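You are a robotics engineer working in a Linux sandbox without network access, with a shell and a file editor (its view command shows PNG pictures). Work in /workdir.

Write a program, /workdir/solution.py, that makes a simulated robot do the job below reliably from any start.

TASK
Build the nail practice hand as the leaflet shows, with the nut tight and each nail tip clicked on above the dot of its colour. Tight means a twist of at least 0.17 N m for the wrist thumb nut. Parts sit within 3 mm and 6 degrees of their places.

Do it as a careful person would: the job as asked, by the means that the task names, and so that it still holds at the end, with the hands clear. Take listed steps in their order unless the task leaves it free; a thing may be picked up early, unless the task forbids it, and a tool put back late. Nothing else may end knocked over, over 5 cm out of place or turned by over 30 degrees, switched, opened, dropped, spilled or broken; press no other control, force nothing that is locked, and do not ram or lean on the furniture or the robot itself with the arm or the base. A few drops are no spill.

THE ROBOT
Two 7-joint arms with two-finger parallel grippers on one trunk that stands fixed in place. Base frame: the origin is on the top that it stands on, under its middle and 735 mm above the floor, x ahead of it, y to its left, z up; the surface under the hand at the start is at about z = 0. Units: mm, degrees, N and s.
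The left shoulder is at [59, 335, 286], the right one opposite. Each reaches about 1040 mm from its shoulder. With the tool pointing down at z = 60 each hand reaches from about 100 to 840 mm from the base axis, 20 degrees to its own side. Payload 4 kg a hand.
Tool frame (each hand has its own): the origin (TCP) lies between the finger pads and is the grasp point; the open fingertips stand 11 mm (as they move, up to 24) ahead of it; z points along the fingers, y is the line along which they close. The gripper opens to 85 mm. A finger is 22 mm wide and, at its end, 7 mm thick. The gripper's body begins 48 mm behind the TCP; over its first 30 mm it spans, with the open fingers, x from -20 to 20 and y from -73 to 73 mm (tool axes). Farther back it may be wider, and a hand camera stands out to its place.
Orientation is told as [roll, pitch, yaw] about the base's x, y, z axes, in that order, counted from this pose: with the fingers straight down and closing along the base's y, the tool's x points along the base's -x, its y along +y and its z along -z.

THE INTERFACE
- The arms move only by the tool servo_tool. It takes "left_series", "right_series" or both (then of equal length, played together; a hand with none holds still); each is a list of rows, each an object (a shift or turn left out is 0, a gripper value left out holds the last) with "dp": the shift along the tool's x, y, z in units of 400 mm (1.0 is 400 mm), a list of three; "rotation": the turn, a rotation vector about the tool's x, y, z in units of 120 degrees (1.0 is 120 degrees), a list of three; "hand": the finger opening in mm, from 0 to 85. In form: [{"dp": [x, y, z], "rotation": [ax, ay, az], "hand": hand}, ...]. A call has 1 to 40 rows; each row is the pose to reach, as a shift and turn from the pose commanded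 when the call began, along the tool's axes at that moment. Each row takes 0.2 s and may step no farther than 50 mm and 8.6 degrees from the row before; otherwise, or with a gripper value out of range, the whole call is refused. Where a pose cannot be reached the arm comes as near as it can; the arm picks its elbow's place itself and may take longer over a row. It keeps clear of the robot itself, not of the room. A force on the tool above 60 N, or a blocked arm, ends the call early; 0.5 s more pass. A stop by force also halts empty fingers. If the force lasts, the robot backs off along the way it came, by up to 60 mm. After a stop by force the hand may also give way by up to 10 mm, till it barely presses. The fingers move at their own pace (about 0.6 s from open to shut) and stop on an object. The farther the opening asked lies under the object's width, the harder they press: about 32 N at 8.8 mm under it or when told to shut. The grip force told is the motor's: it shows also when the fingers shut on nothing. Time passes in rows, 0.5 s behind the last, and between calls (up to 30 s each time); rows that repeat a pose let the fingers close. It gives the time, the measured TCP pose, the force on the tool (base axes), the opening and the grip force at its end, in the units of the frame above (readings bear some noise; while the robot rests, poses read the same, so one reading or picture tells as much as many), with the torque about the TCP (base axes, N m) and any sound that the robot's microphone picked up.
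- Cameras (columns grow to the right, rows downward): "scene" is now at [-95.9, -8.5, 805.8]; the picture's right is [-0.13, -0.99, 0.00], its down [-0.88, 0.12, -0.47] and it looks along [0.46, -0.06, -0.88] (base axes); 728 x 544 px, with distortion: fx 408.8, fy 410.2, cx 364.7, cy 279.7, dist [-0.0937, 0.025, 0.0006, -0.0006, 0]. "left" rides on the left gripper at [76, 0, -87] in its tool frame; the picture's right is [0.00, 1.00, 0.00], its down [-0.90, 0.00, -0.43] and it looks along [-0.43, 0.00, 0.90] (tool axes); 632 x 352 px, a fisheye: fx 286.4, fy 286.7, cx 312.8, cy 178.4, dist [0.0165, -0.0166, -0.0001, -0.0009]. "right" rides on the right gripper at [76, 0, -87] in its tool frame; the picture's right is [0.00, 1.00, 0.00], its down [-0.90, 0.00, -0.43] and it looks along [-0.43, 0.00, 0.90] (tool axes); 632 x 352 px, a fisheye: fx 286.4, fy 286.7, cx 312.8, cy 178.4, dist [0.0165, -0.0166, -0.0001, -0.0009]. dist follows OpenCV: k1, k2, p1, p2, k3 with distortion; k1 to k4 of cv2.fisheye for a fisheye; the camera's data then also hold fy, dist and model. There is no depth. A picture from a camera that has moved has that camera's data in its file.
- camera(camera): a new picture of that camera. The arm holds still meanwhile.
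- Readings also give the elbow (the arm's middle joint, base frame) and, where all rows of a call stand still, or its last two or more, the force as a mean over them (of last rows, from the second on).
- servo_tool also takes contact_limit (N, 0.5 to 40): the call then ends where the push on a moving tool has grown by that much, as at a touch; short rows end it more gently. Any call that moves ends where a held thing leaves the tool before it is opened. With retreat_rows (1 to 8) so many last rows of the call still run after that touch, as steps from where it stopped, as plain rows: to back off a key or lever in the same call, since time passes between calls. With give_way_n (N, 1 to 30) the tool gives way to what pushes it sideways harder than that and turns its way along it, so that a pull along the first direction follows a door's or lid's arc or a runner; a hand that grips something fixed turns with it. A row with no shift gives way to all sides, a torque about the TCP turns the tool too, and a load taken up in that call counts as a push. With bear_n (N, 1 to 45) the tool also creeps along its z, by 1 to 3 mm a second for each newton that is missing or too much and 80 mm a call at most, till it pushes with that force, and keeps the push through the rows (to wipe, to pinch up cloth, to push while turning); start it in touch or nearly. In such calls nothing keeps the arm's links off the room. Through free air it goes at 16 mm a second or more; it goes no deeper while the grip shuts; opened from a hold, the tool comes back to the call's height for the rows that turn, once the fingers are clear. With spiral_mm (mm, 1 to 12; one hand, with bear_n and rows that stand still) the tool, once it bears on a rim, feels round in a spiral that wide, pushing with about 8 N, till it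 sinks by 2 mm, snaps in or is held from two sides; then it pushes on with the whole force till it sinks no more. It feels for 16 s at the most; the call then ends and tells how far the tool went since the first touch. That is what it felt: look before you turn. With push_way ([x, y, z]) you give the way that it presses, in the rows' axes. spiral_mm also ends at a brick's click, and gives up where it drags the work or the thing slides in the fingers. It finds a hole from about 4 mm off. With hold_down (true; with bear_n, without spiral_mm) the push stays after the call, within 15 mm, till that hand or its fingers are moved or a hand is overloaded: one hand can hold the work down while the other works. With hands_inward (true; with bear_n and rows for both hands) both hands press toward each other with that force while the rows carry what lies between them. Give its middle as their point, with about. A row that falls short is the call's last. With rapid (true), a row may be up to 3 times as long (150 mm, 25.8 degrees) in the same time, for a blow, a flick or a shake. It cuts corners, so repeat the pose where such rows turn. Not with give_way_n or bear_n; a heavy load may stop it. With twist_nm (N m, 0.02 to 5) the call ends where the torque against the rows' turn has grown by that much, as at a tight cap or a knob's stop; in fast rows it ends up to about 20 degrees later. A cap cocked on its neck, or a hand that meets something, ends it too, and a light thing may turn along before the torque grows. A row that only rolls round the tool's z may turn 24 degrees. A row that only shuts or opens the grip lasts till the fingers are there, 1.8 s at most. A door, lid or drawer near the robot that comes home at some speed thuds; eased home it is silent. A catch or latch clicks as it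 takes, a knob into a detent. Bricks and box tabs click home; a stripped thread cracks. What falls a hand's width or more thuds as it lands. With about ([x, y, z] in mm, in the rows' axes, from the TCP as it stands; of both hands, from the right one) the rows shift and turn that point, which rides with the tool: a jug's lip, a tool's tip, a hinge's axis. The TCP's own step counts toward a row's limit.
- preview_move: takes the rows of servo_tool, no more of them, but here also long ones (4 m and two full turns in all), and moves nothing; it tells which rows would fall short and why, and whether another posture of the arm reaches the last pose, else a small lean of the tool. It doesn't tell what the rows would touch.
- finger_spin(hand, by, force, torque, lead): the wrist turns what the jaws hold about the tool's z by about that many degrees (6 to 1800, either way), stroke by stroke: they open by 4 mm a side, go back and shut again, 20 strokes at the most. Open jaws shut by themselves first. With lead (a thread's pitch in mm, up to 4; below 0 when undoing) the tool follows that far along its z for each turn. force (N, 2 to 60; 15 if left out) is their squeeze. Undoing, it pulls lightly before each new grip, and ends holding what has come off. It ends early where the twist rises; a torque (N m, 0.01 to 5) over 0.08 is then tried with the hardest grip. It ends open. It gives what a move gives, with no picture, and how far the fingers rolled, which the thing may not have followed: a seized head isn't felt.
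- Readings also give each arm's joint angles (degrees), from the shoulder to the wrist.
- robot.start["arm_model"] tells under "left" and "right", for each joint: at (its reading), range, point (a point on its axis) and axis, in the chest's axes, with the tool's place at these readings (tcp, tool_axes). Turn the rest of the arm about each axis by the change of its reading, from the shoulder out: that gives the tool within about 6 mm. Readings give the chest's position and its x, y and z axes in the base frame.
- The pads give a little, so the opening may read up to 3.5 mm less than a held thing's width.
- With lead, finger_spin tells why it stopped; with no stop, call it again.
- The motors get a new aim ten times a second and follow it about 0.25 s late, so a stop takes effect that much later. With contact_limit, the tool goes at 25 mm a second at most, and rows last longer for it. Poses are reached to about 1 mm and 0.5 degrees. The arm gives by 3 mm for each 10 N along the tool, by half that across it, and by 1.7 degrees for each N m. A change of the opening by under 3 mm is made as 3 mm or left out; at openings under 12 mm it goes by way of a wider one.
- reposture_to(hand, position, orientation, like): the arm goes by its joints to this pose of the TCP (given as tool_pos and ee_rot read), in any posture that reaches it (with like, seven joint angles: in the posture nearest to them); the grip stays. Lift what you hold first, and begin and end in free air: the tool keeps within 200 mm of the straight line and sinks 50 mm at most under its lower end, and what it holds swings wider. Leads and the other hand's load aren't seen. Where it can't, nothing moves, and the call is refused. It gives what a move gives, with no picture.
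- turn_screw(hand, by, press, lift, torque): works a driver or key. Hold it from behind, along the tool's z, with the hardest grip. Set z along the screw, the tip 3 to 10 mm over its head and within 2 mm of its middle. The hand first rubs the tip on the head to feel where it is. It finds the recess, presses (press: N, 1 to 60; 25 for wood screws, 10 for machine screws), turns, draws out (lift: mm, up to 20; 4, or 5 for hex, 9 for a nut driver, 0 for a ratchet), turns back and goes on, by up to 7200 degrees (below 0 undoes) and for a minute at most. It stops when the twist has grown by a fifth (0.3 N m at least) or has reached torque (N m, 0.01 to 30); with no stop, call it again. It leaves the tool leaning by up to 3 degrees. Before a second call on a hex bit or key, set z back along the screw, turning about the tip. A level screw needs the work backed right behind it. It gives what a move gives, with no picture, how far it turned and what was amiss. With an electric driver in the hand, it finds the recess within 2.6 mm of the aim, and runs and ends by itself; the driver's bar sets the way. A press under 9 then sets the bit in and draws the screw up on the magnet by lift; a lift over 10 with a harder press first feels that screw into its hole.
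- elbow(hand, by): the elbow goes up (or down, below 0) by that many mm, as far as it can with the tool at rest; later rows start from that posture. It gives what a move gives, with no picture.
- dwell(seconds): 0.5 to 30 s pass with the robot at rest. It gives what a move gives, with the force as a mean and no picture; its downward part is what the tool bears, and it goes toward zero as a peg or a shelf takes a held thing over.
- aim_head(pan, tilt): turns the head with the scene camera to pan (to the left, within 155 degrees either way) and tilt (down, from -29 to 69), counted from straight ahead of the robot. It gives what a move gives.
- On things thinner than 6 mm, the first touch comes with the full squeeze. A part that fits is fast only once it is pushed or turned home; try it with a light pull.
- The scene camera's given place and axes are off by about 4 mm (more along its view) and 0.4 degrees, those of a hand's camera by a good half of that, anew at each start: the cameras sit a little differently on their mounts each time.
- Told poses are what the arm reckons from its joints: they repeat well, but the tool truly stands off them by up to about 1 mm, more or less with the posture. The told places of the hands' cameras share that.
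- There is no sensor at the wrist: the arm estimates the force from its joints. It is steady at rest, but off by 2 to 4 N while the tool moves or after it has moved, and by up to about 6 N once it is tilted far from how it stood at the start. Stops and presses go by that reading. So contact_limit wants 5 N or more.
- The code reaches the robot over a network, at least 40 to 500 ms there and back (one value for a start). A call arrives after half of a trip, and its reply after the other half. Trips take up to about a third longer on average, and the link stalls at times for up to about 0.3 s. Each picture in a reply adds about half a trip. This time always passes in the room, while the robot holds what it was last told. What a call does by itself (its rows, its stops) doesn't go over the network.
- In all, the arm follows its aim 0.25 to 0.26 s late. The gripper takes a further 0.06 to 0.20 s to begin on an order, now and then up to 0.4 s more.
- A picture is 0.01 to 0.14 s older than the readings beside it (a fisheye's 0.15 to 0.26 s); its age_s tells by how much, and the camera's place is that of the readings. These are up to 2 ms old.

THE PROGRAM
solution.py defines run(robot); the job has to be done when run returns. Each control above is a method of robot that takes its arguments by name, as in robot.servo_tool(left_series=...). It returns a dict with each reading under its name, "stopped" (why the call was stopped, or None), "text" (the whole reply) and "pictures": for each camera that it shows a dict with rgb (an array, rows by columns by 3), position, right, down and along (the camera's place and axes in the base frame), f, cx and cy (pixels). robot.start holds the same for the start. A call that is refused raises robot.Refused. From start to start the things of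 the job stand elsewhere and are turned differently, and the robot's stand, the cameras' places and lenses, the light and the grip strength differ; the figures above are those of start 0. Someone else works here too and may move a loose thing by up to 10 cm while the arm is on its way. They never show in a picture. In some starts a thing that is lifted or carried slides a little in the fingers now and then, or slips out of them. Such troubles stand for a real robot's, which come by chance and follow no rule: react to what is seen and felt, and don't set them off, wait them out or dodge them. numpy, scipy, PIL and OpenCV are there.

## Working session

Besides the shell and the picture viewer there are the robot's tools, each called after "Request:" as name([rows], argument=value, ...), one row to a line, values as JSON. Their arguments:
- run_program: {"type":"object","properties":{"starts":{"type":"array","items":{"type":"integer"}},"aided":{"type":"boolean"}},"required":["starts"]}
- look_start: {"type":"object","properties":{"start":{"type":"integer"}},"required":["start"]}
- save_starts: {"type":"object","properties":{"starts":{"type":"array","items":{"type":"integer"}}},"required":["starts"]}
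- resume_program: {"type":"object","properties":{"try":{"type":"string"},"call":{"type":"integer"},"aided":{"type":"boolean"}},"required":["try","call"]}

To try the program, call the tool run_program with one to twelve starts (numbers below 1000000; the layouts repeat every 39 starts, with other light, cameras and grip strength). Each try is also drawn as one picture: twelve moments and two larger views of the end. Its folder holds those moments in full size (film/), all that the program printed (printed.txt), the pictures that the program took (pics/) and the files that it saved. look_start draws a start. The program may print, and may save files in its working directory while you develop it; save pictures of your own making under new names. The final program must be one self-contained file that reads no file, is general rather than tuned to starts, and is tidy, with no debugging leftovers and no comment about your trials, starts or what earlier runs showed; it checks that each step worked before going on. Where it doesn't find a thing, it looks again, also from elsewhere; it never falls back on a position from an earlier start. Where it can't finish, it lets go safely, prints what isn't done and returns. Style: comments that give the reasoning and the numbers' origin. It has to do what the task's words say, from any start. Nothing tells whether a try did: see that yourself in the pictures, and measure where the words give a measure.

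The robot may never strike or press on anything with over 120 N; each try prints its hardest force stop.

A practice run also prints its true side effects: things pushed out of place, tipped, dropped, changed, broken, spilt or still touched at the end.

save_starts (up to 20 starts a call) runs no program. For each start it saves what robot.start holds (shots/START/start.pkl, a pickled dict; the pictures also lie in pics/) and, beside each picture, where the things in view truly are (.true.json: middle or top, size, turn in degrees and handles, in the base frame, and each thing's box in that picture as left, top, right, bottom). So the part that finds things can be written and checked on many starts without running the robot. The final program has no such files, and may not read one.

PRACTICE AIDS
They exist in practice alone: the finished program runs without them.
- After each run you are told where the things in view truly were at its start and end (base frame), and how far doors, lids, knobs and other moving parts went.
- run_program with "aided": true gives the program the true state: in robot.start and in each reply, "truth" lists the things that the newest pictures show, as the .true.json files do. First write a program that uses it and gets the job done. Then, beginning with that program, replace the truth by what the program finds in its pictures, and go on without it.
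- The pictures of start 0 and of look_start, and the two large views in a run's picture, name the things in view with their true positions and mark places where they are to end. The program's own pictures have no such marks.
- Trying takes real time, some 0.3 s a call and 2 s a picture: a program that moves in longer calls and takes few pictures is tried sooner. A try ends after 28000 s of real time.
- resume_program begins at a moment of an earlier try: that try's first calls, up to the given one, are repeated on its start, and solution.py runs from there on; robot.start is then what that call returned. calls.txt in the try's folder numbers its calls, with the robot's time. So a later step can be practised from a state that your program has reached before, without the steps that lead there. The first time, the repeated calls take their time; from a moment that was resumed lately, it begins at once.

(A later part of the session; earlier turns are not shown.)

Request:
run_program(starts=[1,5,15,21,22,23,24], aided=true)

```text
start 1: the program ran to its end; ended at 1778 s after 907 calls; force stops 0; side effects: none; picture: runs/031_start1/film.png
truly, at the start (base frame, mm): practice hand rest middle [335.0, 223.0, 31.0], turned -87.0 degrees; palm piece middle [419.0, 439.0, 16.0], turned -93.0 degrees; practice thumb middle [402.0, -134.0, 12.0], turned -90.0 degrees; practice finger middle [411.0, 13.0, 12.0], turned -90.0 degrees; practice long finger middle [418.0, -85.0, 12.0], turned -90.0 degrees; practice finger middle [390.0, -197.0, 12.0], turned -72.0 degrees; practice little finger middle [404.0, -36.0, 12.0], turned -90.0 degrees; hand back piece middle [425.0, 569.0, 10.0], turned -93.0 degrees; red nail tip middle [294.0, -15.0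, 8.0], turned 106.0 degrees; white nail tip middle [247.0, -231.0, 4.0], turned 59.0 degrees; pink nail tip middle [281.0, -85.0, 8.0], turned -10.0 degrees; purple nail tip middle [232.0, 34.0, 4.0], turned 27.0 degrees; teal nail tip middle [310.0, -258.0, 4.0], turned 178.0 degrees; wrist thumb nut middle [318.0, 626.0, 11.0], turned 116.0 degrees; practice hand leaflet middle [652.0, 290.0, 133.0], turned -91.0 degrees; finger parts tray middle [385.0, -85.0, 5.0], turned -90.0 degrees
truly, at the end (base frame, mm): practice hand rest middle [334.0, 223.0, 31.0], turned -87.0 degrees; palm piece middle [381.0, 237.0, 26.0], turned -87.0 degrees; practice thumb middle [369.0, 176.0, 34.0], turned -31.0 degrees; practice finger middle [305.0, 194.0, 34.0], turned -66.0 degrees; practice long finger middle [290.0, 223.0, 34.0], turned -81.0 degrees; practice finger middle [299.0, 255.0, 34.0], turned -96.0 degrees; practice little finger middle [313.0, 285.0, 34.0], turned -113.0 degrees; hand back piece middle [380.0, 237.0, 44.0], turned -87.0 degrees; red nail tip middle [355.0, 153.0, 41.0], turned -31.0 degrees; white nail tip middle [272.0, 179.0, 41.0], turned -69.0 degrees; pink nail tip middle [236.0, -8.0, 4.0], turned -94.0 degrees; purple nail tip middle [263.0, 259.0, 41.0], turned -95.0 degrees; teal nail tip middle [286.0, 297.0, 41.0], turned -116.0 degrees; wrist thumb nut middle [413.0, 243.0, 57.0], turned 20.0 degrees; palm parts tray middle [390.0, 507.0, 5.0], turned -93.0 degrees
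truly, parts that move: card reader enter key slides from 0 (shut) to 2 (open) mm: -0 at the start, -0 to -0 on the way, -0 at the end
  ground 0.2 [ 0.1 -0.9  5.8] -0.5
  gripped 14.0 28.6 [-0.6  0.1 -0.  -0.  -0.  -1.1] 0.99
elbow right [ 88.6  57.4  41.2  63.4 -36.1  71.  -54.7]
  -> [ 81.9  54.2  24.5  63.  -21.5  66.7 -62.9]
  rest [332.9 222.2  -0.2] yaw -86.9 tilt 0.0 0.94 0.46 T[334, 223] z0 yaw -87 tilt 0
  base finger [ 1.   0.9  0.7 -0.   0.   0.1] 0.88 0.52 T[299, 255] z26 yaw -96 tilt 0 [296.8 254.9  26.5] yaw -95.9 tilt 0.0
  in hand [-0.   0.5  0. ] [-0. -0.  0.] 0.75 0.50 0.42 [260.7 258.3  70.3] yaw -96.0 tilt 0.4 T[262, 258] z71 yaw -95 tilt 1
  in hand [-0.   0.5  0. ] [-0.  -0.1  0. ] 0.76 0.50 0.42 [260.7 258.2  70.4] yaw -96.0 tilt 0.4 T[262, 258] z71 yaw -95 tilt 1
  touch [-0.1  0.3  1.8  0.   0.1  0. ] [ 0.8 -1.7  2.8] 0
  touch [ 0.4  0.8 -0.1  0.  -0.   0. ] [-2.  -0.6  3. ] 0
  [862] servo_tool heard: snap
  push [261.1 258.9  60.4] [-1.7 -1.6  4.4] 1
  rest [333.2 222.6  -0.3] yaw -86.9 tilt 0.0 0.96 0.41 T[334, 223] z0 yaw -87 tilt 0
  sits purple tip [ 0.4  0.9 -0.4  0.   0.   0.3] 0.97 0.91 T[263, 259] z37 yaw -95 tilt 0 wanted [260.4 258.1  36.2] yaw -96.0 tilt 0.0 True
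== teal tip 867
-- mount teal tip [('left', [-93.0, -10.0])] None 867
elbow left [ 78.8  68.7  35.7  39.  -27.8  87.2  35.1]
  -> [ 76.8  67.6  27.9  39.  -20.9  85.8  32.6]
  stock [] dropped []
  ways 0.595 0.327
  located teal tip [ 308.7 -257.2    0.2] yaw 179.2 tilt 0.0 0.94 0.72 0.35 T[310, -258] z0 yaw 178 tilt 0
  colour {'teal tip': 0.1}
  at grip [-0.  -0.3  0.2  0.1  0.1  0. ] [-0.5  0.1 -0.6]
  ground 0.0 [-1.1  1.5  2.6] 0.2
  gripped 14.0 29.0 [-0.9 -0.  -0.  -0.   0.   1.9] 0.67
  rest [333.1 222.5  -0.3] yaw -87.0 tilt 0.0 0.75 0.41 T[334, 223] z0 yaw -87 tilt 0
  base little finger [-0.5  0.8  0.6  0.   0.   0. ] 0.91 0.63 T[313, 285] z26 yaw -113 tilt 0 [310.7 285.1  26.3] yaw -113.1 tilt 0.0
  in hand [-0.2 -0.6 -0. ] [ 0.   0.  -0.3] 0.91 0.50 0.42 [285.1 295.8  69.5] yaw -113.2 tilt 0.2 T[286, 297] z69 yaw -116 tilt 0
  in hand [-0.2 -0.8 -0. ] [-0.  0. -1.] 0.92 0.53 0.35 [285.2 296.   69.5] yaw -113.9 tilt 0.1 T[286, 297] z69 yaw -116 tilt 0
  touch [ 0.  -0.2  2.9 -0.   0.2 -0.1] [-1.1  0.6 10. ] 0
  [901] servo_tool heard: snap
  touch [ 1.  -0.   0.3 -0.2  0.1 -0.2] [ 1.3 -1.9  3.5] 1
  rest [333.1 222.7  -0. ] yaw -86.9 tilt 0.0 0.95 0.42 T[334, 223] z0 yaw -87 tilt 0
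  sits teal tip [-0.4  1.1 -0.   0.   0.  -2.2] 0.94 1.00 T[286, 297] z37 yaw -116 tilt 0 wanted [284.5 295.8  36.5] yaw -113.0 tilt 0.0 True
Not done: pink tip.
calls 908 real 2721 cpu 131 t 1778.3

start 5: the program ran to its end; ended at 1291 s after 595 calls; force stops 0; side effects: none; picture: runs/031_start5/film.png
truly, at the start (base frame, mm): practice hand rest middle [292.0, 207.0, 31.0], turned -84.0 degrees; palm piece middle [422.0, 454.0, 16.0], turned -86.0 degrees; practice thumb middle [394.0, -144.0, 12.0], turned -89.0 degrees; practice finger middle [393.0, 21.0, 12.0], turned 93.0 degrees; practice long finger middle [409.0, -95.0, 12.0], turned -89.0 degrees; practice finger middle [403.0, -193.0, 12.0], turned -89.0 degrees; practice little finger middle [395.0, -46.0, 12.0], turned -89.0 degrees; hand back piece middle [367.0, 599.0, 10.0], turned 75.0 degrees; red nail tip middle [175.0, -241.0, 4.0], turned 41.0 degrees; white nail tip middle [273.0, -186.0, 8.0], turned 13.0 degrees; pink nail tip middle [312.0, -7.0, 8.0], turned -144.0 degrees; purple nail tip middle [306.0, -96.0, 8.0], turned -89.0 degrees; teal nail tip middle [315.0, -164.0, 8.0], turned 172.0 degrees; wrist thumb nut middle [247.0, 557.0, 7.0], turned 157.0 degrees; finger parts tray middle [376.0, -95.0, 5.0], turned -89.0 degrees; practice hand leaflet middle [647.0, 175.0, 133.0], turned -91.0 degrees
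truly, at the end (base frame, mm): practice hand rest middle [292.0, 207.0, 31.0], turned -84.0 degrees; palm piece middle [337.0, 223.0, 26.0], turned -85.0 degrees; practice thumb middle [329.0, 161.0, 34.0], turned -27.0 degrees; practice finger middle [255.0, 238.0, 34.0], turned -93.0 degrees; practice long finger middle [248.0, 205.0, 34.0], turned -78.0 degrees; practice finger middle [266.0, 172.0, 34.0], turned -73.0 degrees; practice little finger middle [268.0, 267.0, 34.0], turned -108.0 degrees; hand back piece middle [337.0, 223.0, 44.0], turned -83.0 degrees; red nail tip middle [316.0, 137.0, 41.0], turned -28.0 degrees; white nail tip middle [232.0, 160.0, 41.0], turned -65.0 degrees; pink nail tip middle [205.0, 196.0, 41.0], turned -78.0 degrees; purple nail tip middle [219.0, 240.0, 41.0], turned -93.0 degrees; teal nail tip middle [240.0, 276.0, 41.0], turned -109.0 degrees; wrist thumb nut middle [370.0, 231.0, 57.0], turned 71.0 degrees; palm parts tray middle [386.0, 518.0, 5.0], turned -86.0 degrees
truly, parts that move: card reader enter key slides from 0 (shut) to 2 (open) mm: -0 at the start, -0 to -0 on the way, -0 at the end
67 T[255, 238] z26 yaw -92 tilt 0 [253.9 238.6  26. ] yaw -92.2 tilt 0.0
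  in hand [ 0.5 -0.1 -0. ] [0.  0.  0.1] 0.88 0.51 0.36 [217.  239.3  69.9] yaw -92.7 tilt 0.1 T[217, 239] z70 yaw -92 tilt 0
  in hand [ 0.5 -0.1 -0. ] [-0.   0.   0.4] 0.89 0.51 0.36 [217.  239.4  69.9] yaw -92.4 tilt 0.2 T[217, 239] z70 yaw -92 tilt 0
  touch [ 0.4  0.7  2.5 -0.   0.2 -0. ] [-0.7 -0.6  3.9] 0
  touch [ 0.6  0.5  0.9  0.1  0.1 -0. ] [-1.2 -0.8  3.6] 0
  push [219.9 240.3  62.1] [ 0.  -2.9 10.4] 0
  push [220.  240.2  61.9] [ 0.1 -2.9 15.6] 0
  [542] servo_tool heard: snap
  push [219.8 239.7  60.6] [ 0.1 -3.7 17.6] 1
  rest [292.1 207.9  -0.5] yaw -83.8 tilt 0.0 0.94 0.40 T[292, 207] z0 yaw -84 tilt 0
  sits purple tip [ 0.6  0.6 -0.2  0.   0.   0.4] 0.98 0.91 T[219, 240] z37 yaw -93 tilt 0 wanted [217.5 239.5  36. ] yaw -92.9 tilt 0.0 True
== teal tip 547
-- mount teal tip [('right', [-99.0, 0.0])] None 547
  stock [('teal tip', [316.0, -163.0], 0.97)] dropped []
  ways 0.731 0.274
  located teal tip [ 315.7 -163.3    3.9] yaw 172.1 tilt 0.0 0.97 1.00 0.24 T[315, -164] z4 yaw 172 tilt 0
  colour {'teal tip': 0.2}
  at grip [-0.5 -0.1 -0.6  0.   0.   0.2] [1.2 0.6 2. ]
  ground 0.4 [ 0.4 -0.1  7.9] 3.9
  gripped 14.3 28.8 [-0.5 -0.4 -0.  -0.   0.   1.6] 0.82
  rest [292.1 207.9  -0.6] yaw -83.8 tilt 0.0 0.93 0.41 T[292, 207] z0 yaw -84 tilt 0
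  base little finger [ 0.6  0.7  0.5 -0.   0.   0.2] 0.93 0.64 T[268, 268] z26 yaw -110 tilt 0 [267.4 269.1  25.9] yaw -109.7 tilt 0.0
  in hand [-1.2 -0.3 -0. ] [ 0.  -0.  -0.3] 0.74 0.51 0.49 [241.1 278.7  69.6] yaw -110.2 tilt 0.2 T[241, 279] z69 yaw -111 tilt 0
  in hand [-1.  -1.1 -0. ] [0.1 0.  0.9] 0.82 0.55 0.51 [241.2 279.5  69.6] yaw -109.1 tilt 0.2 T[241, 279] z69 yaw -111 tilt 0
  touch [-0.9  0.5  1.8 -0.2 -0.   0.3] [-1. -1.  4.] 0
  touch [ 0.7 -0.2  1.6  0.2  0.   0.2] [ 0.2 -2.   5.8] 0
  touch [ 0.  -0.6  2.  -0.3 -0.1 -0.3] [-0.6 -2.4  6.5] 0
  touch [ 0.7 -0.2  1.6 -0.  -0.3  0.1] [ 1.3 -1.8  5.1] 0
  touch [ 0.1  0.4  3.2 -0.  -0.3  0.1] [ 0.1 -1.7  7.8] 0
  touch [ 0.3  0.5  1.9 -0.1 -0.2 -0.4] [-0.6 -1.8  4.9] 0
  [584] servo_tool heard: snap
  push [240.5 278.4  62.4] [-3.3 -1.8 10.3] 1
  rest [292.2 207.9  -0.7] yaw -83.9 tilt 0.0 0.98 0.40 T[292, 207] z0 yaw -84 tilt 0
  sits teal tip [-0.9 -1.2 -0.2  0.  -0.   2.5] 0.97 0.91 T[240, 276] z37 yaw -109 tilt 0 wanted [239.9 278.4  35.8] yaw -110.0 tilt 0.0 True
The hand is built, its nut tight and all tips clicked on.
calls 596 real 2388 cpu 136 t 1291.1

start 15: the program ran to its end; ended at 1380 s after 689 calls; force stops 0; side effects: none; picture: runs/031_start15/film.png
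truly, at the start (base frame, mm): practice hand rest middle [550.0, 51.0, 31.0], turned 164.0 degrees; palm piece middle [810.0, -69.0, 16.0], turned 179.0 degrees; practice thumb middle [190.0, -65.0, 12.0], turned 19.0 degrees; practice finger middle [337.0, -81.0, 12.0], turned 177.0 degrees; practice long finger middle [238.0, -83.0, 12.0], turned 177.0 degrees; practice finger middle [218.0, -4.0, 12.0], turned -95.0 degrees; practice little finger middle [288.0, -71.0, 12.0], turned 177.0 degrees; hand back piece middle [943.0, 15.0, 10.0], turned -26.0 degrees; red nail tip middle [388.0, 115.0, 4.0], turned 177.0 degrees; white nail tip middle [129.0, 108.0, 4.0], turned -122.0 degrees; pink nail tip middle [236.0, 29.0, 8.0], turned 88.0 degrees; purple nail tip middle [118.0, 59.0, 8.0], turned 10.0 degrees; teal nail tip middle [311.0, 37.0, 8.0], turned -83.0 degrees; wrist thumb nut middle [749.0, 204.0, 7.0], turned 6.0 degrees; practice hand leaflet middle [571.0, -294.0, 133.0], turned -180.0 degrees; card reader enter key middle [564.0, -536.0, 210.0], slid to -0.0 (shut 0.0, open 2.0)
truly, at the end (base frame, mm): practice hand rest middle [551.0, 51.0, 31.0], turned 164.0 degrees; palm piece middle [549.0, 3.0, 26.0], turned 164.0 degrees; practice thumb middle [495.0, 33.0, 34.0], turned -140.0 degrees; practice finger middle [533.0, 89.0, 34.0], turned -175.0 degrees; practice long finger middle [565.0, 93.0, 34.0], turned 170.0 degrees; practice finger middle [593.0, 75.0, 34.0], turned 156.0 degrees; practice little finger middle [617.0, 51.0, 34.0], turned 138.0 degrees; hand back piece middle [549.0, 3.0, 44.0], turned 164.0 degrees; red nail tip middle [478.0, 54.0, 41.0], turned -139.0 degrees; white nail tip middle [530.0, 125.0, 41.0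], turned -174.0 degrees; pink nail tip middle [573.0, 136.0, 41.0], turned 171.0 degrees; purple nail tip middle [609.0, 108.0, 41.0], turned 156.0 degrees; teal nail tip middle [637.0, 73.0, 41.0], turned 137.0 degrees; wrist thumb nut middle [545.0, -30.0, 57.0], turned 163.0 degrees; day cream jar middle [370.0, -590.0, 217.0], turned -180.0 degrees; payment card middle [490.0, -550.0, 185.0], turned 90.0 degrees
truly, parts that move: card reader enter key slides from 0 (shut) to 2 (open) mm: -0 at the start, -0 to -0 on the way, -0 at the end; card reader cancel key slides from 0 (shut) to 2 (open) mm: -0 at the start, -0 to -0 on the way, -0 at the end; card reader five key slides from 0 (shut) to 2 (open) mm: -0 at the start, -0 to -0 on the way, -0 at the end
.0
  gripped 14.0 41.4 [-0.1 -1.1  0.   0.   0.   0.2] 0.87
  rest [551.2  49.    0.1] yaw 164.4 tilt 0.0 0.87 0.29 T[551, 51] z0 yaw 164 tilt 0
  base finger [ 1.5  0.8  0.3  0.  -0.  -0.1] 0.93 0.60 T[593, 74] z26 yaw 155 tilt 0 [594.7  74.7  26.5] yaw 155.2 tilt 0.0
  in hand [ 1.9 -0.   0. ] [ 0. -0.  0.] 0.94 0.51 0.36 [610.1 109.8  69.7] yaw 155.3 tilt 0.4 T[608, 109] z71 yaw 155 tilt 1
  in hand [ 1.9 -0.   0. ] [ 0.  -0.2  0.2] 0.94 0.51 0.36 [610.  109.8  69.7] yaw 155.5 tilt 0.6 T[608, 109] z71 yaw 155 tilt 1
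  touch [ 0.2  0.1  0.6  0.   0.  -0. ] [1.1 0.3 1.8] 0
  touch [ 0.2  0.9 -1.   0.   0.  -0. ] [ 0.8 -0.7  1.6] 0
  push [607.7 102.8  63.3] [-1.  -0.4  6.2] 0
  [639] servo_tool heard: snap
  push [607.9 103.   62.6] [-2.2 -1.1 10.4] 1
  rest [551.   49.2  -0.2] yaw 164.0 tilt 0.0 0.95 0.42 T[551, 51] z0 yaw 164 tilt 0
  sits purple tip [ 0.9 -0.   0.4 -0.   0.   1.1] 0.97 1.00 T[609, 108] z37 yaw 156 tilt 0 wanted [608.3 106.4  36.3] yaw 154.9 tilt 0.0 True
== teal tip 644
-- mount teal tip [('left', [6.0, 0.0])] None 644
  stock [('teal tip', [311.0, 36.0], 0.97)] dropped []
  ways 0.619 0.286
  located teal tip [310.9  36.5   3.7] yaw -82.7 tilt 0.0 0.95 1.00 0.33 T[311, 37] z4 yaw -83 tilt 0
  colour {'teal tip': 0.1}
  at grip [ 0.2 -0.2  0.5  0.2 -0.1 -0.1] [ 0.5 -1.8  0.9]
  ground 0.1 [ 1.2 -3.2  5.1] 3.7
  gripped 14.0 41.9 [ 0.4 -0.  -0.   0.  -0.   1. ] 0.90
elbow left [  3.6  64.5 -45.8  51.8  41.6  76.7  89. ]
  -> [ 10.2  59.7 -23.9  52.3  21.6  71.5  97.9]
  rest [551.8  51.1  -0.1] yaw 164.3 tilt 0.0 0.88 0.45 T[551, 51] z0 yaw 164 tilt 0
  base little finger [ 0.5 -0.2  0.6  0.  -0.  -0.2] 0.95 0.53 T[617, 51] z26 yaw 138 tilt 0 [617.9  51.9  26.5] yaw 138.0 tilt 0.0
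  in hand [ 0.5 -0.3 -0. ] [ 0.   0.  -0.3] 0.82 0.50 0.48 [636.8  71.7  69.7] yaw 137.4 tilt 0.2 T[636, 72] z70 yaw 137 tilt 0
  in hand [ 0.5 -0.4 -0. ] [ 0.   0.1 -1.3] 0.84 0.52 0.47 [636.8  71.7  69.7] yaw 136.5 tilt 0.1 T[636, 72] z70 yaw 137 tilt 0
  touch [ 0.5  0.   2.1 -0.1 -0.1  0. ] [-2.1 -1.8  3. ] 0
  touch [ 0.4 -0.3  0.5 -0.1  0.   0. ] [ 0.9 -0.1  2.4] 0
  [681] servo_tool heard: snap
  push [636.7  71.8  61.2] [-0.5  0.4  8. ] 1
  rest [551.9  50.7  -0.3] yaw 164.3 tilt 0.0 0.83 0.42 T[551, 51] z0 yaw 164 tilt 0
  sits teal tip [ 1.2 -0.1 -0.1 -0.   0.   0.1] 0.93 1.00 T[637, 73] z37 yaw 137 tilt 0 wanted [636.7  73.1  36.2] yaw 138.2 tilt 0.0 True
The hand is built, its nut tight and all tips clicked on.
calls 690 real 2430 cpu 158 t 1380.4

start 21: the program ran to its end; ended at 1129 s after 577 calls; force stops 0; side effects: none; picture: runs/031_start21/film.png
truly, at the start (base frame, mm): practice hand rest middle [392.0, 203.0, 31.0], turned -173.0 degrees; palm piece middle [380.0, 434.0, 16.0], turned 101.0 degrees; practice thumb middle [402.0, -134.0, 12.0], turned -90.0 degrees; practice finger middle [411.0, 13.0, 12.0], turned -90.0 degrees; practice long finger middle [418.0, -85.0, 12.0], turned -90.0 degrees; practice finger middle [490.0, -245.0, 8.0], turned -73.0 degrees; practice little finger middle [464.0, -34.0, 12.0], turned -68.0 degrees; hand back piece middle [367.0, 576.0, 10.0], turned 75.0 degrees; red nail tip middle [315.0, -36.0, 8.0], turned -90.0 degrees; white nail tip middle [292.0, -168.0, 8.0], turned 95.0 degrees; pink nail tip middle [298.0, -83.0, 8.0], turned -74.0 degrees; purple nail tip middle [237.0, -197.0, 4.0], turned -135.0 degrees; teal nail tip middle [125.0, -204.0, 4.0], turned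 19.0 degrees; wrist thumb nut middle [167.0, 436.0, 7.0], turned 79.0 degrees; finger parts tray middle [385.0, -85.0, 5.0], turned -90.0 degrees; practice hand leaflet middle [668.0, 234.0, 133.0], turned -90.0 degrees
truly, at the end (base frame, mm): practice hand rest middle [392.0, 202.0, 31.0], turned -174.0 degrees; palm piece middle [409.0, 157.0, 26.0], turned -174.0 degrees; practice thumb middle [347.0, 165.0, 34.0], turned -118.0 degrees; practice finger middle [361.0, 230.0, 34.0], turned -151.0 degrees; practice long finger middle [390.0, 247.0, 34.0], turned -168.0 degrees; practice finger middle [422.0, 240.0, 34.0], turned 177.0 degrees; practice little finger middle [453.0, 227.0, 34.0], turned 161.0 degrees; hand back piece middle [409.0, 157.0, 44.0], turned -174.0 degrees; red nail tip middle [323.0, 178.0, 41.0], turned -118.0 degrees; white nail tip middle [343.0, 262.0, 41.0], turned -153.0 degrees; pink nail tip middle [380.0, 289.0, 41.0], turned -167.0 degrees; purple nail tip middle [424.0, 277.0, 41.0], turned 177.0 degrees; teal nail tip middle [463.0, 255.0, 41.0], turned 161.0 degrees; wrist thumb nut middle [417.0, 124.0, 57.0], turned -96.0 degrees; palm parts tray middle [400.0, 490.0, 5.0], turned -90.0 degrees
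 gripped 13.9 36.8 [-0.4 -0.9 -0.  -0.  -0.   0.3] 0.86
  rest [391.7 200.6  -0.1] yaw -173.5 tilt 0.0 0.93 0.44 T[392, 202] z0 yaw -174 tilt 0
  base finger [ 0.5  0.4  0.8  0.  -0.  -0. ] 0.93 0.52 T[422, 241] z26 yaw 177 tilt 0 [421.8 239.9  26.7] yaw 177.4 tilt 0.0
  in hand [-0.3  0.1  0. ] [ 0. -0. -0.] 0.65 0.49 0.63 [422.5 275.   69.7] yaw 177.4 tilt 0.1 T[423, 276] z69 yaw 177 tilt 0
  in hand [-0.4  0.3  0. ] [ 0.  -0.1 -0.2] 0.67 0.49 0.60 [422.4 274.9  69.7] yaw 177.2 tilt 0.1 T[423, 276] z69 yaw 177 tilt 0
  touch [0.7 0.1 2.4 0.  0.1 0.1] [-1.4  0.8  4.7] 0
  touch [-0.1  0.1  0.8  0.   0.   0.1] [-0.8 -1.2  5.3] 0
  push [424.5 275.4  62.9] [-2.1  1.  15.5] 0
  [541] servo_tool heard: snap
  push [424.3 275.3  61.8] [-2.5 -0.4 20.2] 1
  rest [391.5 200.5   0. ] yaw -173.5 tilt 0.0 0.96 0.41 T[392, 202] z0 yaw -174 tilt 0
  sits purple tip [ 0.4  0.6  0.4 -0.  -0.  -0.4] 0.97 1.00 T[424, 277] z37 yaw 177 tilt 0 wanted [422.7 275.3  36.5] yaw 177.4 tilt 0.0 True
== teal tip 546
-- mount teal tip [('left', [111.0, 0.0])] None 546
  stock [('teal tip', [124.0, -205.0], 0.94)] dropped []
  ways 0.639 0.369
  located teal tip [ 124.5 -204.8   -0.5] yaw 19.4 tilt 0.0 0.95 1.00 0.31 T[125, -204] z0 yaw 19 tilt 0
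  colour {'teal tip': 0.1}
  at grip [-0.5  0.5  0.1  0.1  0.   0.1] [0.4 0.2 0.9]
  ground 1.0 [0.2 1.5 4.8] -0.5
  gripped 13.9 36.8 [-0.2  1.3 -0.  -0.   0.  -0. ] 0.82
  rest [391.8 200.6  -0.1] yaw -173.6 tilt 0.0 0.92 0.44 T[392, 202] z0 yaw -174 tilt 0
  base little finger [ 0.6 -0.   0.6  0.  -0.  -0.6] 0.84 0.53 T[453, 227] z26 yaw 160 tilt 0 [452.8 226.1  26.5] yaw 159.7 tilt 0.0
  in hand [-0.4  0.2 -0. ] [-0.   0.  -0.2] 0.75 0.51 0.53 [461.8 252.9  70.4] yaw 160.2 tilt 0.1 T[463, 254] z70 yaw 160 tilt 0
  in hand [-0.4  0.3 -0. ] [ 0.   0.2 -1. ] 0.79 0.51 0.46 [461.7 252.9  70.3] yaw 159.4 tilt 0.3 T[463, 254] z70 yaw 160 tilt 0
  touch [ 0.  -0.5  2.7 -0.1 -0.1 -0.2] [-2.3  0.1  7.3] 0
  touch [-0.1 -0.4  0.9 -0.2 -0.  -0.2] [-0.6 -0.3  5.1] 0
  push [463.4 253.3  63.1] [-2.  -0.1 14.6] 0
  push [463.5 253.3  63. ] [-3.7  0.3 21.3] 0
  push [463.3 253.4  62.9] [-2.8 -0.2 24.5] 0
  [572] servo_tool heard: snap
  rest [391.9 200.1  -0.6] yaw -173.4 tilt 0.0 0.95 0.39 T[392, 202] z0 yaw -174 tilt 0
  sits teal tip [ 0.5  0.9 -0.2 -0.   0.   0.1] 0.96 0.91 T[463, 255] z37 yaw 161 tilt 0 wanted [461.9 253.1  35.9] yaw 160.5 tilt 0.0 True
The hand is built, its nut tight and all tips clicked on.
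calls 578 real 2085 cpu 132 t 1128.9

start 22: the program ran to its end; ended at 1140 s after 595 calls; force stops 0; side effects: none; picture: runs/031_start22/film.png
truly, at the start (base frame, mm): practice hand rest middle [315.0, 205.0, 31.0], turned -79.0 degrees; palm piece middle [381.0, 437.0, 16.0], turned -101.0 degrees; practice thumb middle [412.0, -141.0, 12.0], turned -92.0 degrees; practice finger middle [399.0, -7.0, 12.0], turned 151.0 degrees; practice long finger middle [430.0, -93.0, 12.0], turned -92.0 degrees; practice finger middle [419.0, -191.0, 12.0], turned -92.0 degrees; practice little finger middle [477.0, -43.0, 12.0], turned -113.0 degrees; hand back piece middle [353.0, 584.0, 10.0], turned -36.0 degrees; red nail tip middle [297.0, -26.0, 8.0], turned 64.0 degrees; white nail tip middle [306.0, -204.0, 8.0], turned 40.0 degrees; pink nail tip middle [299.0, 27.0, 8.0], turned -62.0 degrees; purple nail tip middle [185.0, -186.0, 4.0], turned 123.0 degrees; teal nail tip middle [311.0, -101.0, 8.0], turned -139.0 degrees; wrist thumb nut middle [275.0, 459.0, 11.0], turned 44.0 degrees; finger parts tray middle [397.0, -92.0, 5.0], turned -92.0 degrees; practice hand leaflet middle [669.0, 251.0, 133.0], turned -91.0 degrees
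truly, at the end (base frame, mm): practice hand rest middle [315.0, 205.0, 31.0], turned -79.0 degrees; palm piece middle [359.0, 225.0, 26.0], turned -79.0 degrees; practice thumb middle [357.0, 163.0, 34.0], turned -22.0 degrees; practice finger middle [276.0, 231.0, 34.0], turned -88.0 degrees; practice long finger middle [272.0, 198.0, 34.0], turned -73.0 degrees; practice finger middle [291.0, 172.0, 34.0], turned -57.0 degrees; practice little finger middle [285.0, 263.0, 34.0], turned -105.0 degrees; hand back piece middle [359.0, 225.0, 44.0], turned -79.0 degrees; red nail tip middle [347.0, 138.0, 41.0], turned -23.0 degrees; white nail tip middle [260.0, 152.0, 41.0], turned -57.0 degrees; pink nail tip middle [230.0, 186.0, 41.0], turned -72.0 degrees; purple nail tip middle [239.0, 230.0, 41.0], turned -88.0 degrees; teal nail tip middle [257.0, 271.0, 41.0], turned -105.0 degrees; wrist thumb nut middle [390.0, 236.0, 57.0], turned -40.0 degrees; palm parts tray middle [363.0, 508.0, 5.0], turned -101.0 degrees
truly, parts that move: card reader enter key slides from 0 (shut) to 2 (open) mm: -0 at the start, -0 to -0 on the way, -0 at the end; card reader cancel key slides from 0 (shut) to 2 (open) mm: -0 at the start, -0 to -0 on the way, -0 at the end
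0.   0.  -0.   1. ] 0.93
  rest [315.6 205.2   0.5] yaw -78.4 tilt 0.0 0.92 0.61 T[315, 205] z0 yaw -79 tilt 0
  base finger [ 0.9  1.   0.1  0.   0.  -0.1] 0.95 0.44 T[275, 232] z26 yaw -88 tilt 0 [275.1 232.2  26.6] yaw -87.6 tilt 0.0
  in hand [ 0.4 -1.   0. ] [ 0.  -0.   0.1] 0.86 0.52 0.41 [239.8 227.9  70.4] yaw -87.7 tilt 0.2 T[240, 227] z70 yaw -88 tilt 0
  in hand [ 0.4 -1.2  0. ] [ 0.1 -0.1 -0.6] 0.92 0.50 0.34 [239.8 227.7  70.4] yaw -88.4 tilt 0.4 T[240, 227] z70 yaw -88 tilt 0
  touch [ 0.2  0.1  2.8  0.1  0.3 -0.1] [-0.3  1.1 11.5] 0
  touch [ 0.6  0.2  0.9  0.   0.2 -0.1] [-1.2 -0.3  7.5] 0
  [548] servo_tool heard: snap
  push [242.2 231.3  63.4] [-0.5  0.  17.4] 1
  rest [315.6 205.7   0.4] yaw -78.4 tilt 0.0 0.92 0.57 T[315, 205] z0 yaw -79 tilt 0
  sits purple tip [ 0.7  1.   0.8 -0.   0.  -0.3] 0.87 1.00 T[239, 230] z37 yaw -88 tilt 0 wanted [238.3 230.   36.9] yaw -87.5 tilt 0.0 True
== teal tip 553
-- mount teal tip [('right', [-49.0, 0.0])] None 553
  stock [('teal tip', [311.0, -101.0], 0.96)] dropped []
  ways 0.711 0.278
  located teal tip [ 310.9 -100.9    3.5] yaw -138.1 tilt 0.0 0.97 1.00 0.26 T[311, -101] z4 yaw -139 tilt 0
  colour {'teal tip': 0.2}
  at grip [-0.2 -0.1  0.2 -0.1  0.  -0.3] [-0.9 -1.1 -0.3]
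  ground 0.4 [-1.7 -1.5  8.3] 3.5
  gripped 14.0 30.0 [ 0.1  0.2 -0.  -0.  -0.  -1.7] 0.78
elbow right [ 94.8  60.8  49.6  60.1 -43.1  76.  -64.4]
  -> [ 86.5  55.9  26.8  59.7 -23.3  69.5 -74.5]
  rest [315.6 204.6  -0.3] yaw -78.6 tilt 0.0 0.87 0.40 T[315, 205] z0 yaw -79 tilt 0
  base little finger [-0.1  0.4  0.1  0.   0.   0.8] 0.94 0.65 T[285, 263] z26 yaw -104 tilt 0 [284.8 262.9  25.8] yaw -103.9 tilt 0.0
  in hand [-0.9  0.3 -0. ] [-0.  -0.  -0.1] 0.67 0.51 0.55 [257.1 270.7  69.9] yaw -104.4 tilt 0.2 T[257, 271] z70 yaw -104 tilt 0
  in hand [-1.1  0.7  0. ] [-0.  -0.2 -0.6] 0.72 0.52 0.53 [257.2 270.4  70. ] yaw -105.0 tilt 0.3 T[257, 271] z70 yaw -104 tilt 0
  touch [ 0.1  0.2  2.8  0.1 -0.  -0. ] [ 0.8 -1.   6.5] 0
  touch [ 0.5  0.1  0.9  0.1 -0.1 -0. ] [ 0.  -1.1  4.5] 0
  push [257.3 270.7  62.3] [-0.4 -1.5  8.3] 0
  [585] servo_tool heard: snap
  push [257.5 271.   61.3] [-1.3 -3.3 12.1] 1
  rest [316.  204.4  -0.1] yaw -78.7 tilt 0.0 0.90 0.41 T[315, 205] z0 yaw -79 tilt 0
  sits teal tip [-0.5  1.   0.2 -0.  -0.   0.9] 0.96 1.00 T[257, 271] z37 yaw -105 tilt 0 wanted [257.5 269.8  36.4] yaw -104.8 tilt 0.0 True
The hand is built, its nut tight and all tips clicked on.
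calls 596 real 2111 cpu 91 t 1140.1

start 23: the program ran to its end; ended at 1200 s after 632 calls; force stops 0; side effects: none; picture: runs/031_start23/film.png
truly, at the start (base frame, mm): practice hand rest middle [552.0, 22.0, 31.0], turned 179.0 degrees; palm piece middle [781.0, -18.0, 16.0], turned 163.0 degrees; practice thumb middle [216.0, -52.0, 12.0], turned -180.0 degrees; practice finger middle [363.0, -61.0, 12.0], turned -180.0 degrees; practice long finger middle [265.0, -68.0, 12.0], turned -180.0 degrees; practice finger middle [158.0, -90.0, 12.0], turned 163.0 degrees; practice little finger middle [403.0, 113.0, 8.0], turned 27.0 degrees; hand back piece middle [922.0, -81.0, 10.0], turned -13.0 degrees; red nail tip middle [270.0, 53.0, 8.0], turned -30.0 degrees; white nail tip middle [118.0, 91.0, 4.0], turned -87.0 degrees; pink nail tip middle [160.0, 64.0, 8.0], turned 122.0 degrees; purple nail tip middle [149.0, 131.0, 4.0], turned -139.0 degrees; teal nail tip middle [355.0, 35.0, 8.0], turned 132.0 degrees; wrist thumb nut middle [840.0, 70.0, 11.0], turned -17.0 degrees; practice hand leaflet middle [566.0, -296.0, 133.0], turned 176.0 degrees; finger parts tray middle [265.0, -35.0, 5.0], turned -180.0 degrees
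truly, at the end (base frame, mm): practice hand rest middle [551.0, 22.0, 31.0], turned 178.0 degrees; palm piece middle [562.0, -25.0, 26.0], turned 178.0 degrees; practice thumb middle [502.0, -8.0, 34.0], turned -125.0 degrees; practice finger middle [587.0, 56.0, 34.0], turned 170.0 degrees; practice long finger middle [555.0, 67.0, 34.0], turned -176.0 degrees; practice finger middle [525.0, 55.0, 34.0], turned -160.0 degrees; practice little finger middle [616.0, 38.0, 34.0], turned 152.0 degrees; hand back piece middle [561.0, -26.0, 44.0], turned 178.0 degrees; red nail tip middle [480.0, 8.0, 41.0], turned -126.0 degrees; white nail tip middle [513.0, 89.0, 41.0], turned -161.0 degrees; pink nail tip middle [552.0, 111.0, 41.0], turned -175.0 degrees; purple nail tip middle [593.0, 92.0, 41.0], turned 170.0 degrees; teal nail tip middle [629.0, 64.0, 41.0], turned 153.0 degrees; wrist thumb nut middle [565.0, -59.0, 57.0], turned 160.0 degrees; day cream jar middle [370.0, -590.0, 217.0], turned -180.0 degrees; hand cream tube middle [290.0, -590.0, 252.0], turned 180.0 degrees
truly, parts that move: card reader enter key slides from 0 (shut) to 2 (open) mm: -0 at the start, -0 to -0 on the way, -0 at the end; card reader five key slides from 0 (shut) to 2 (open) mm: -0 at the start, -0 to -0 on the way, -0 at the end; card reader cancel key slides from 0 (shut) to 2 (open) mm: -0 at the start, -0 to -0 on the way, -0 at the end
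1  0.  -0.1] [-0.5  0.7  0. ]
  ground 0.0 [-0.3  0.8  2.7] 0.1
  gripped 13.9 27.9 [-0.2  0.  -0.   0.  -0.  -0.7] 0.97
  rest [550.6  21.7  -0. ] yaw 178.6 tilt 0.0 0.93 0.60 T[551, 22] z0 yaw 178 tilt 0
  base finger [ 0.4  0.3  0.1  0.  -0.  -0. ] 0.88 0.51 T[587, 56] z26 yaw 169 tilt 0 [585.7  56.4  26.1] yaw 169.4 tilt 0.0
  in hand [-1.6 -0.2 -0. ] [0. 0. 0.] 0.90 0.56 0.37 [592.3  93.5  70.3] yaw 169.5 tilt 0.1 T[593, 93] z70 yaw 170 tilt 0
  in hand [-1.6 -0.2 -0. ] [0.  0.  0.1] 0.90 0.56 0.37 [592.3  93.5  70.3] yaw 169.6 tilt 0.2 T[593, 93] z70 yaw 170 tilt 0
  touch [ 0.5  0.7  3.   0.1 -0.   0. ] [-0.9 -0.4  4.7] 0
  touch [ 0.5  0.6  1.3  0.1 -0.   0. ] [-0.2  1.   3.2] 0
  [588] servo_tool heard: snap
  push [593.3  89.7  61.8] [-0.6  0.2  8.2] 1
  rest [551.3  21.7   0.4] yaw 178.6 tilt 0.0 0.93 0.59 T[551, 22] z0 yaw 178 tilt 0
  sits purple tip [ 0.7  1.3  0.8 -0.  -0.  -0.1] 0.93 1.00 T[593, 92] z37 yaw 170 tilt 0 wanted [592.5  91.5  36.9] yaw 169.5 tilt 0.0 True
== teal tip 593
-- mount teal tip [('right', [42.0, 0.0])] None 593
  stock [('teal tip', [354.0, 35.0], 0.97)] dropped []
  ways 0.394 0.223
  located teal tip [354.3  35.2   4.3] yaw 133.0 tilt 0.0 0.86 1.00 0.47 T[355, 35] z4 yaw 132 tilt 0
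  colour {'teal tip': 0.1}
  at grip [ 0.1  0.4 -0.2 -0.1 -0.1 -0.1] [-0.9  0.9 -0.5]
  ground -0.8 [-0.2  1.5  6.3] 4.3
  gripped 13.9 28.3 [-0.2  0.7 -0.  -0.   0.  -2. ] 0.94
  rest [550.9  21.6   0.1] yaw 178.6 tilt 0.0 0.88 0.60 T[551, 22] z0 yaw 178 tilt 0
  base little finger [ 0.3  0.3  0.2  0.  -0.   0.4] 0.90 0.51 T[615, 38] z26 yaw 153 tilt 0 [614.5  39.   26.3] yaw 152.9 tilt 0.0
  in hand [ 0.3 -0.2  0. ] [-0.  -0.   0.4] 0.90 0.50 0.37 [628.2  64.1  70.1] yaw 153.3 tilt 0.1 T[629, 64] z71 yaw 154 tilt 0
  in hand [ 0.3 -0.2  0. ] [-0.1 -0.3  1.3] 0.91 0.52 0.36 [628.2  64.1  70.1] yaw 154.1 tilt 0.2 T[629, 64] z71 yaw 154 tilt 0
  touch [-0.1  0.3  1.9  0.1  0.  -0.2] [-0.9 -0.5  3.5] 0
  touch [ 0.3  0.1  0.1  0.1 -0.  -0.2] [ 0.9 -0.2  3.6] 0
  push [628.5  63.8  61.3] [-1.2 -0.9  8.7] 0
  push [628.6  63.9  61. ] [-1.5 -1.2 13.2] 0
  [622] servo_tool heard: snap
  push [628.8  63.7  59.7] [-3.9 -2.9 17. ] 1
  rest [551.1  21.7   0.1] yaw 178.6 tilt 0.0 0.88 0.61 T[551, 22] z0 yaw 178 tilt 0
  sits teal tip [ 1.   0.2 -0.  -0.  -0.   1.1] 0.97 1.00 T[629, 64] z37 yaw 153 tilt 0 wanted [627.7  64.4  36.6] yaw 152.5 tilt 0.0 True
The hand is built, its nut tight and all tips clicked on.
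calls 633 real 2305 cpu 114 t 1200.0

start 24: the program ran to its end; ended at 1558 s after 484 calls; force stops 0; side effects: none; picture: runs/031_start24/film.png
truly, at the start (base frame, mm): practice hand rest middle [538.0, 19.0, 31.0], turned -178.0 degrees; palm piece middle [791.0, -21.0, 16.0], turned 163.0 degrees; practice thumb middle [257.0, -179.0, 8.0], turned 91.0 degrees; practice finger middle [488.0, -162.0, 8.0], turned 120.0 degrees; practice long finger middle [265.0, -68.0, 12.0], turned -180.0 degrees; practice finger middle [191.0, -98.0, 12.0], turned -21.0 degrees; practice little finger middle [314.0, -54.0, 12.0], turned 180.0 degrees; hand back piece middle [915.0, -59.0, 10.0], turned 163.0 degrees; red nail tip middle [275.0, 37.0, 8.0], turned -4.0 degrees; white nail tip middle [333.0, 50.0, 8.0], turned 40.0 degrees; pink nail tip middle [382.0, 38.0, 8.0], turned 55.0 degrees; purple nail tip middle [210.0, 32.0, 8.0], turned -23.0 degrees; teal nail tip middle [116.0, 87.0, 4.0], turned -15.0 degrees; wrist thumb nut middle [888.0, 91.0, 11.0], turned -168.0 degrees; practice hand leaflet middle [573.0, -310.0, 133.0], turned -179.0 degrees; finger parts tray middle [265.0, -35.0, 5.0], turned -180.0 degrees
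truly, at the end (base frame, mm): practice hand rest middle [538.0, 19.0, 31.0], turned -178.0 degrees; palm piece middle [551.0, -27.0, 26.0], turned -177.0 degrees; practice thumb middle [802.0, 89.0, 12.0], turned -107.0 degrees; practice finger middle [488.0, -162.0, 8.0], turned 120.0 degrees; practice long finger middle [265.0, -68.0, 12.0], turned -180.0 degrees; practice finger middle [192.0, -97.0, 12.0], turned -21.0 degrees; practice little finger middle [414.0, -29.0, 8.0], turned 91.0 degrees; hand back piece middle [914.0, -59.0, 10.0], turned 164.0 degrees; red nail tip middle [275.0, 37.0, 8.0], turned -4.0 degrees; white nail tip middle [765.0, -27.0, 8.0], turned -46.0 degrees; pink nail tip middle [757.0, -58.0, 8.0], turned 74.0 degrees; purple nail tip middle [786.0, -63.0, 8.0], turned 103.0 degrees; teal nail tip middle [116.0, 87.0, 4.0], turned -15.0 degrees; wrist thumb nut middle [886.0, 90.0, 11.0], turned -168.0 degrees; day cream jar middle [370.0, -590.0, 217.0], turned -180.0 degrees; payment card middle [490.0, -550.0, 185.0], turned 90.0 degrees
truly, parts that move: card reader enter key slides from 0 (shut) to 2 (open) mm: -0 at the start, -0 to -0 on the way, -0 at the end; card reader cancel key slides from 0 (shut) to 2 (open) mm: -0 at the start, -0 to -0 on the way, -0 at the end; card reader five key slides from 0 (shut) to 2 (open) mm: -0 at the start, -0 to -0 on the way, -0 at the end
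 tilt 89.5 0.78 1.00 0.29 level 0.37 -0.18 T[414, -29] z-3 yaw 91 tilt 90
  examined little finger [406.6 -27.7   5.3] yaw -179.4 tilt 74.2 0.71 1.00 0.21 level 0.36 -0.26 T[414, -29] z-3 yaw 91 tilt 90
Trying again: no arm gets hold of the little finger.
survey 0.91 {'rest': ('[539.   25.9   0.1] yaw -177.3 tilt 0.0', np.float64(0.94)), 'green tray': ('[866.2  -3.2   0.1] yaw 163.9 tilt 0.0', np.float64(0.94)), 'grey tray': ('[263.1 -28.9  -0. ] yaw 0.4 tilt 0.0', np.float64(0.85))}
  rest [538.2  20.   -0.1] yaw -177.8 tilt 0.0 0.97 0.69 T[538, 19] z0 yaw -178 tilt 0
  rest [538.2  20.   -0.2] yaw -177.8 tilt 0.0 0.91 0.86 T[538, 19] z0 yaw -178 tilt 0
  sits little finger [ 1.8 -3.   0.6  0.   0.   4.7] 0.14 0.99 T[414, -29] z-3 yaw 91 tilt 90 wanted [600.3  41.   25.8] yaw 156.1 tilt 0.0 False
search little finger 250 [420. -30.   0.] 724
  stock [('finger', [489.0, -162.0], 0.95)] dropped []
  fallen? little finger [405.2 -27.4   9.2] yaw -180.0 tilt 95.4 0.85
  examined little finger [406.1 -27.4   6.6] yaw -179.6 tilt 84.6 0.74 1.00 0.24 level 0.35 -0.26 T[414, -29] z-3 yaw 91 tilt 90
  examined little finger [406.7 -27.8   6. ] yaw -179.6 tilt 75.9 0.75 1.00 0.26 level 0.31 -0.31 T[414, -29] z-3 yaw 91 tilt 90
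Trying again: no arm gets hold of the little finger.
survey 0.91 {'rest': ('[539.1  25.9   0.1] yaw -177.2 tilt 0.0', np.float64(0.94)), 'green tray': ('[866.2  -3.1   0.1] yaw 163.8 tilt 0.0', np.float64(0.94)), 'grey tray': ('[263.1 -28.9  -0. ] yaw 0.4 tilt 0.0', np.float64(0.86))}
  rest [537.9  19.9  -0.2] yaw -177.8 tilt 0.0 0.98 0.69 T[538, 19] z0 yaw -178 tilt 0
  rest [538.   20.   -0.5] yaw -177.8 tilt 0.0 0.94 0.50 T[538, 19] z0 yaw -178 tilt 0
  sits little finger [ 1.  -0.3  0.4  0.   0.  -1.4] 0.07 0.93 T[414, -29] z-3 yaw 91 tilt 90 wanted [600.2  41.   25.5] yaw 156.1 tilt 0.0 False
search little finger 250 [420. -30.   0.] 724
  stock [] dropped []
  fallen? little finger [405.1 -28.4   9.4] yaw 0.8 tilt 97.2 0.81
  examined little finger [405.8 -27.5   8.8] yaw -179.5 tilt 86.5 0.79 1.00 0.35 level 0.36 -0.17 T[414, -29] z-3 yaw 91 tilt 90
  examined little finger [406.3 -27.8   7.3] yaw -179.4 tilt 85.4 0.76 1.00 0.31 level 0.36 -0.23 T[414, -29] z-3 yaw 91 tilt 90
Trying again: no arm gets hold of the little finger.
Stopping: the little finger could not be put on.
Not done: little finger, finger, thumb, finger, long finger, back, nut, red tip, white tip, pink tip, purple tip, teal tip.
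calls 485 real 2413 cpu 692 t 1557.9
```

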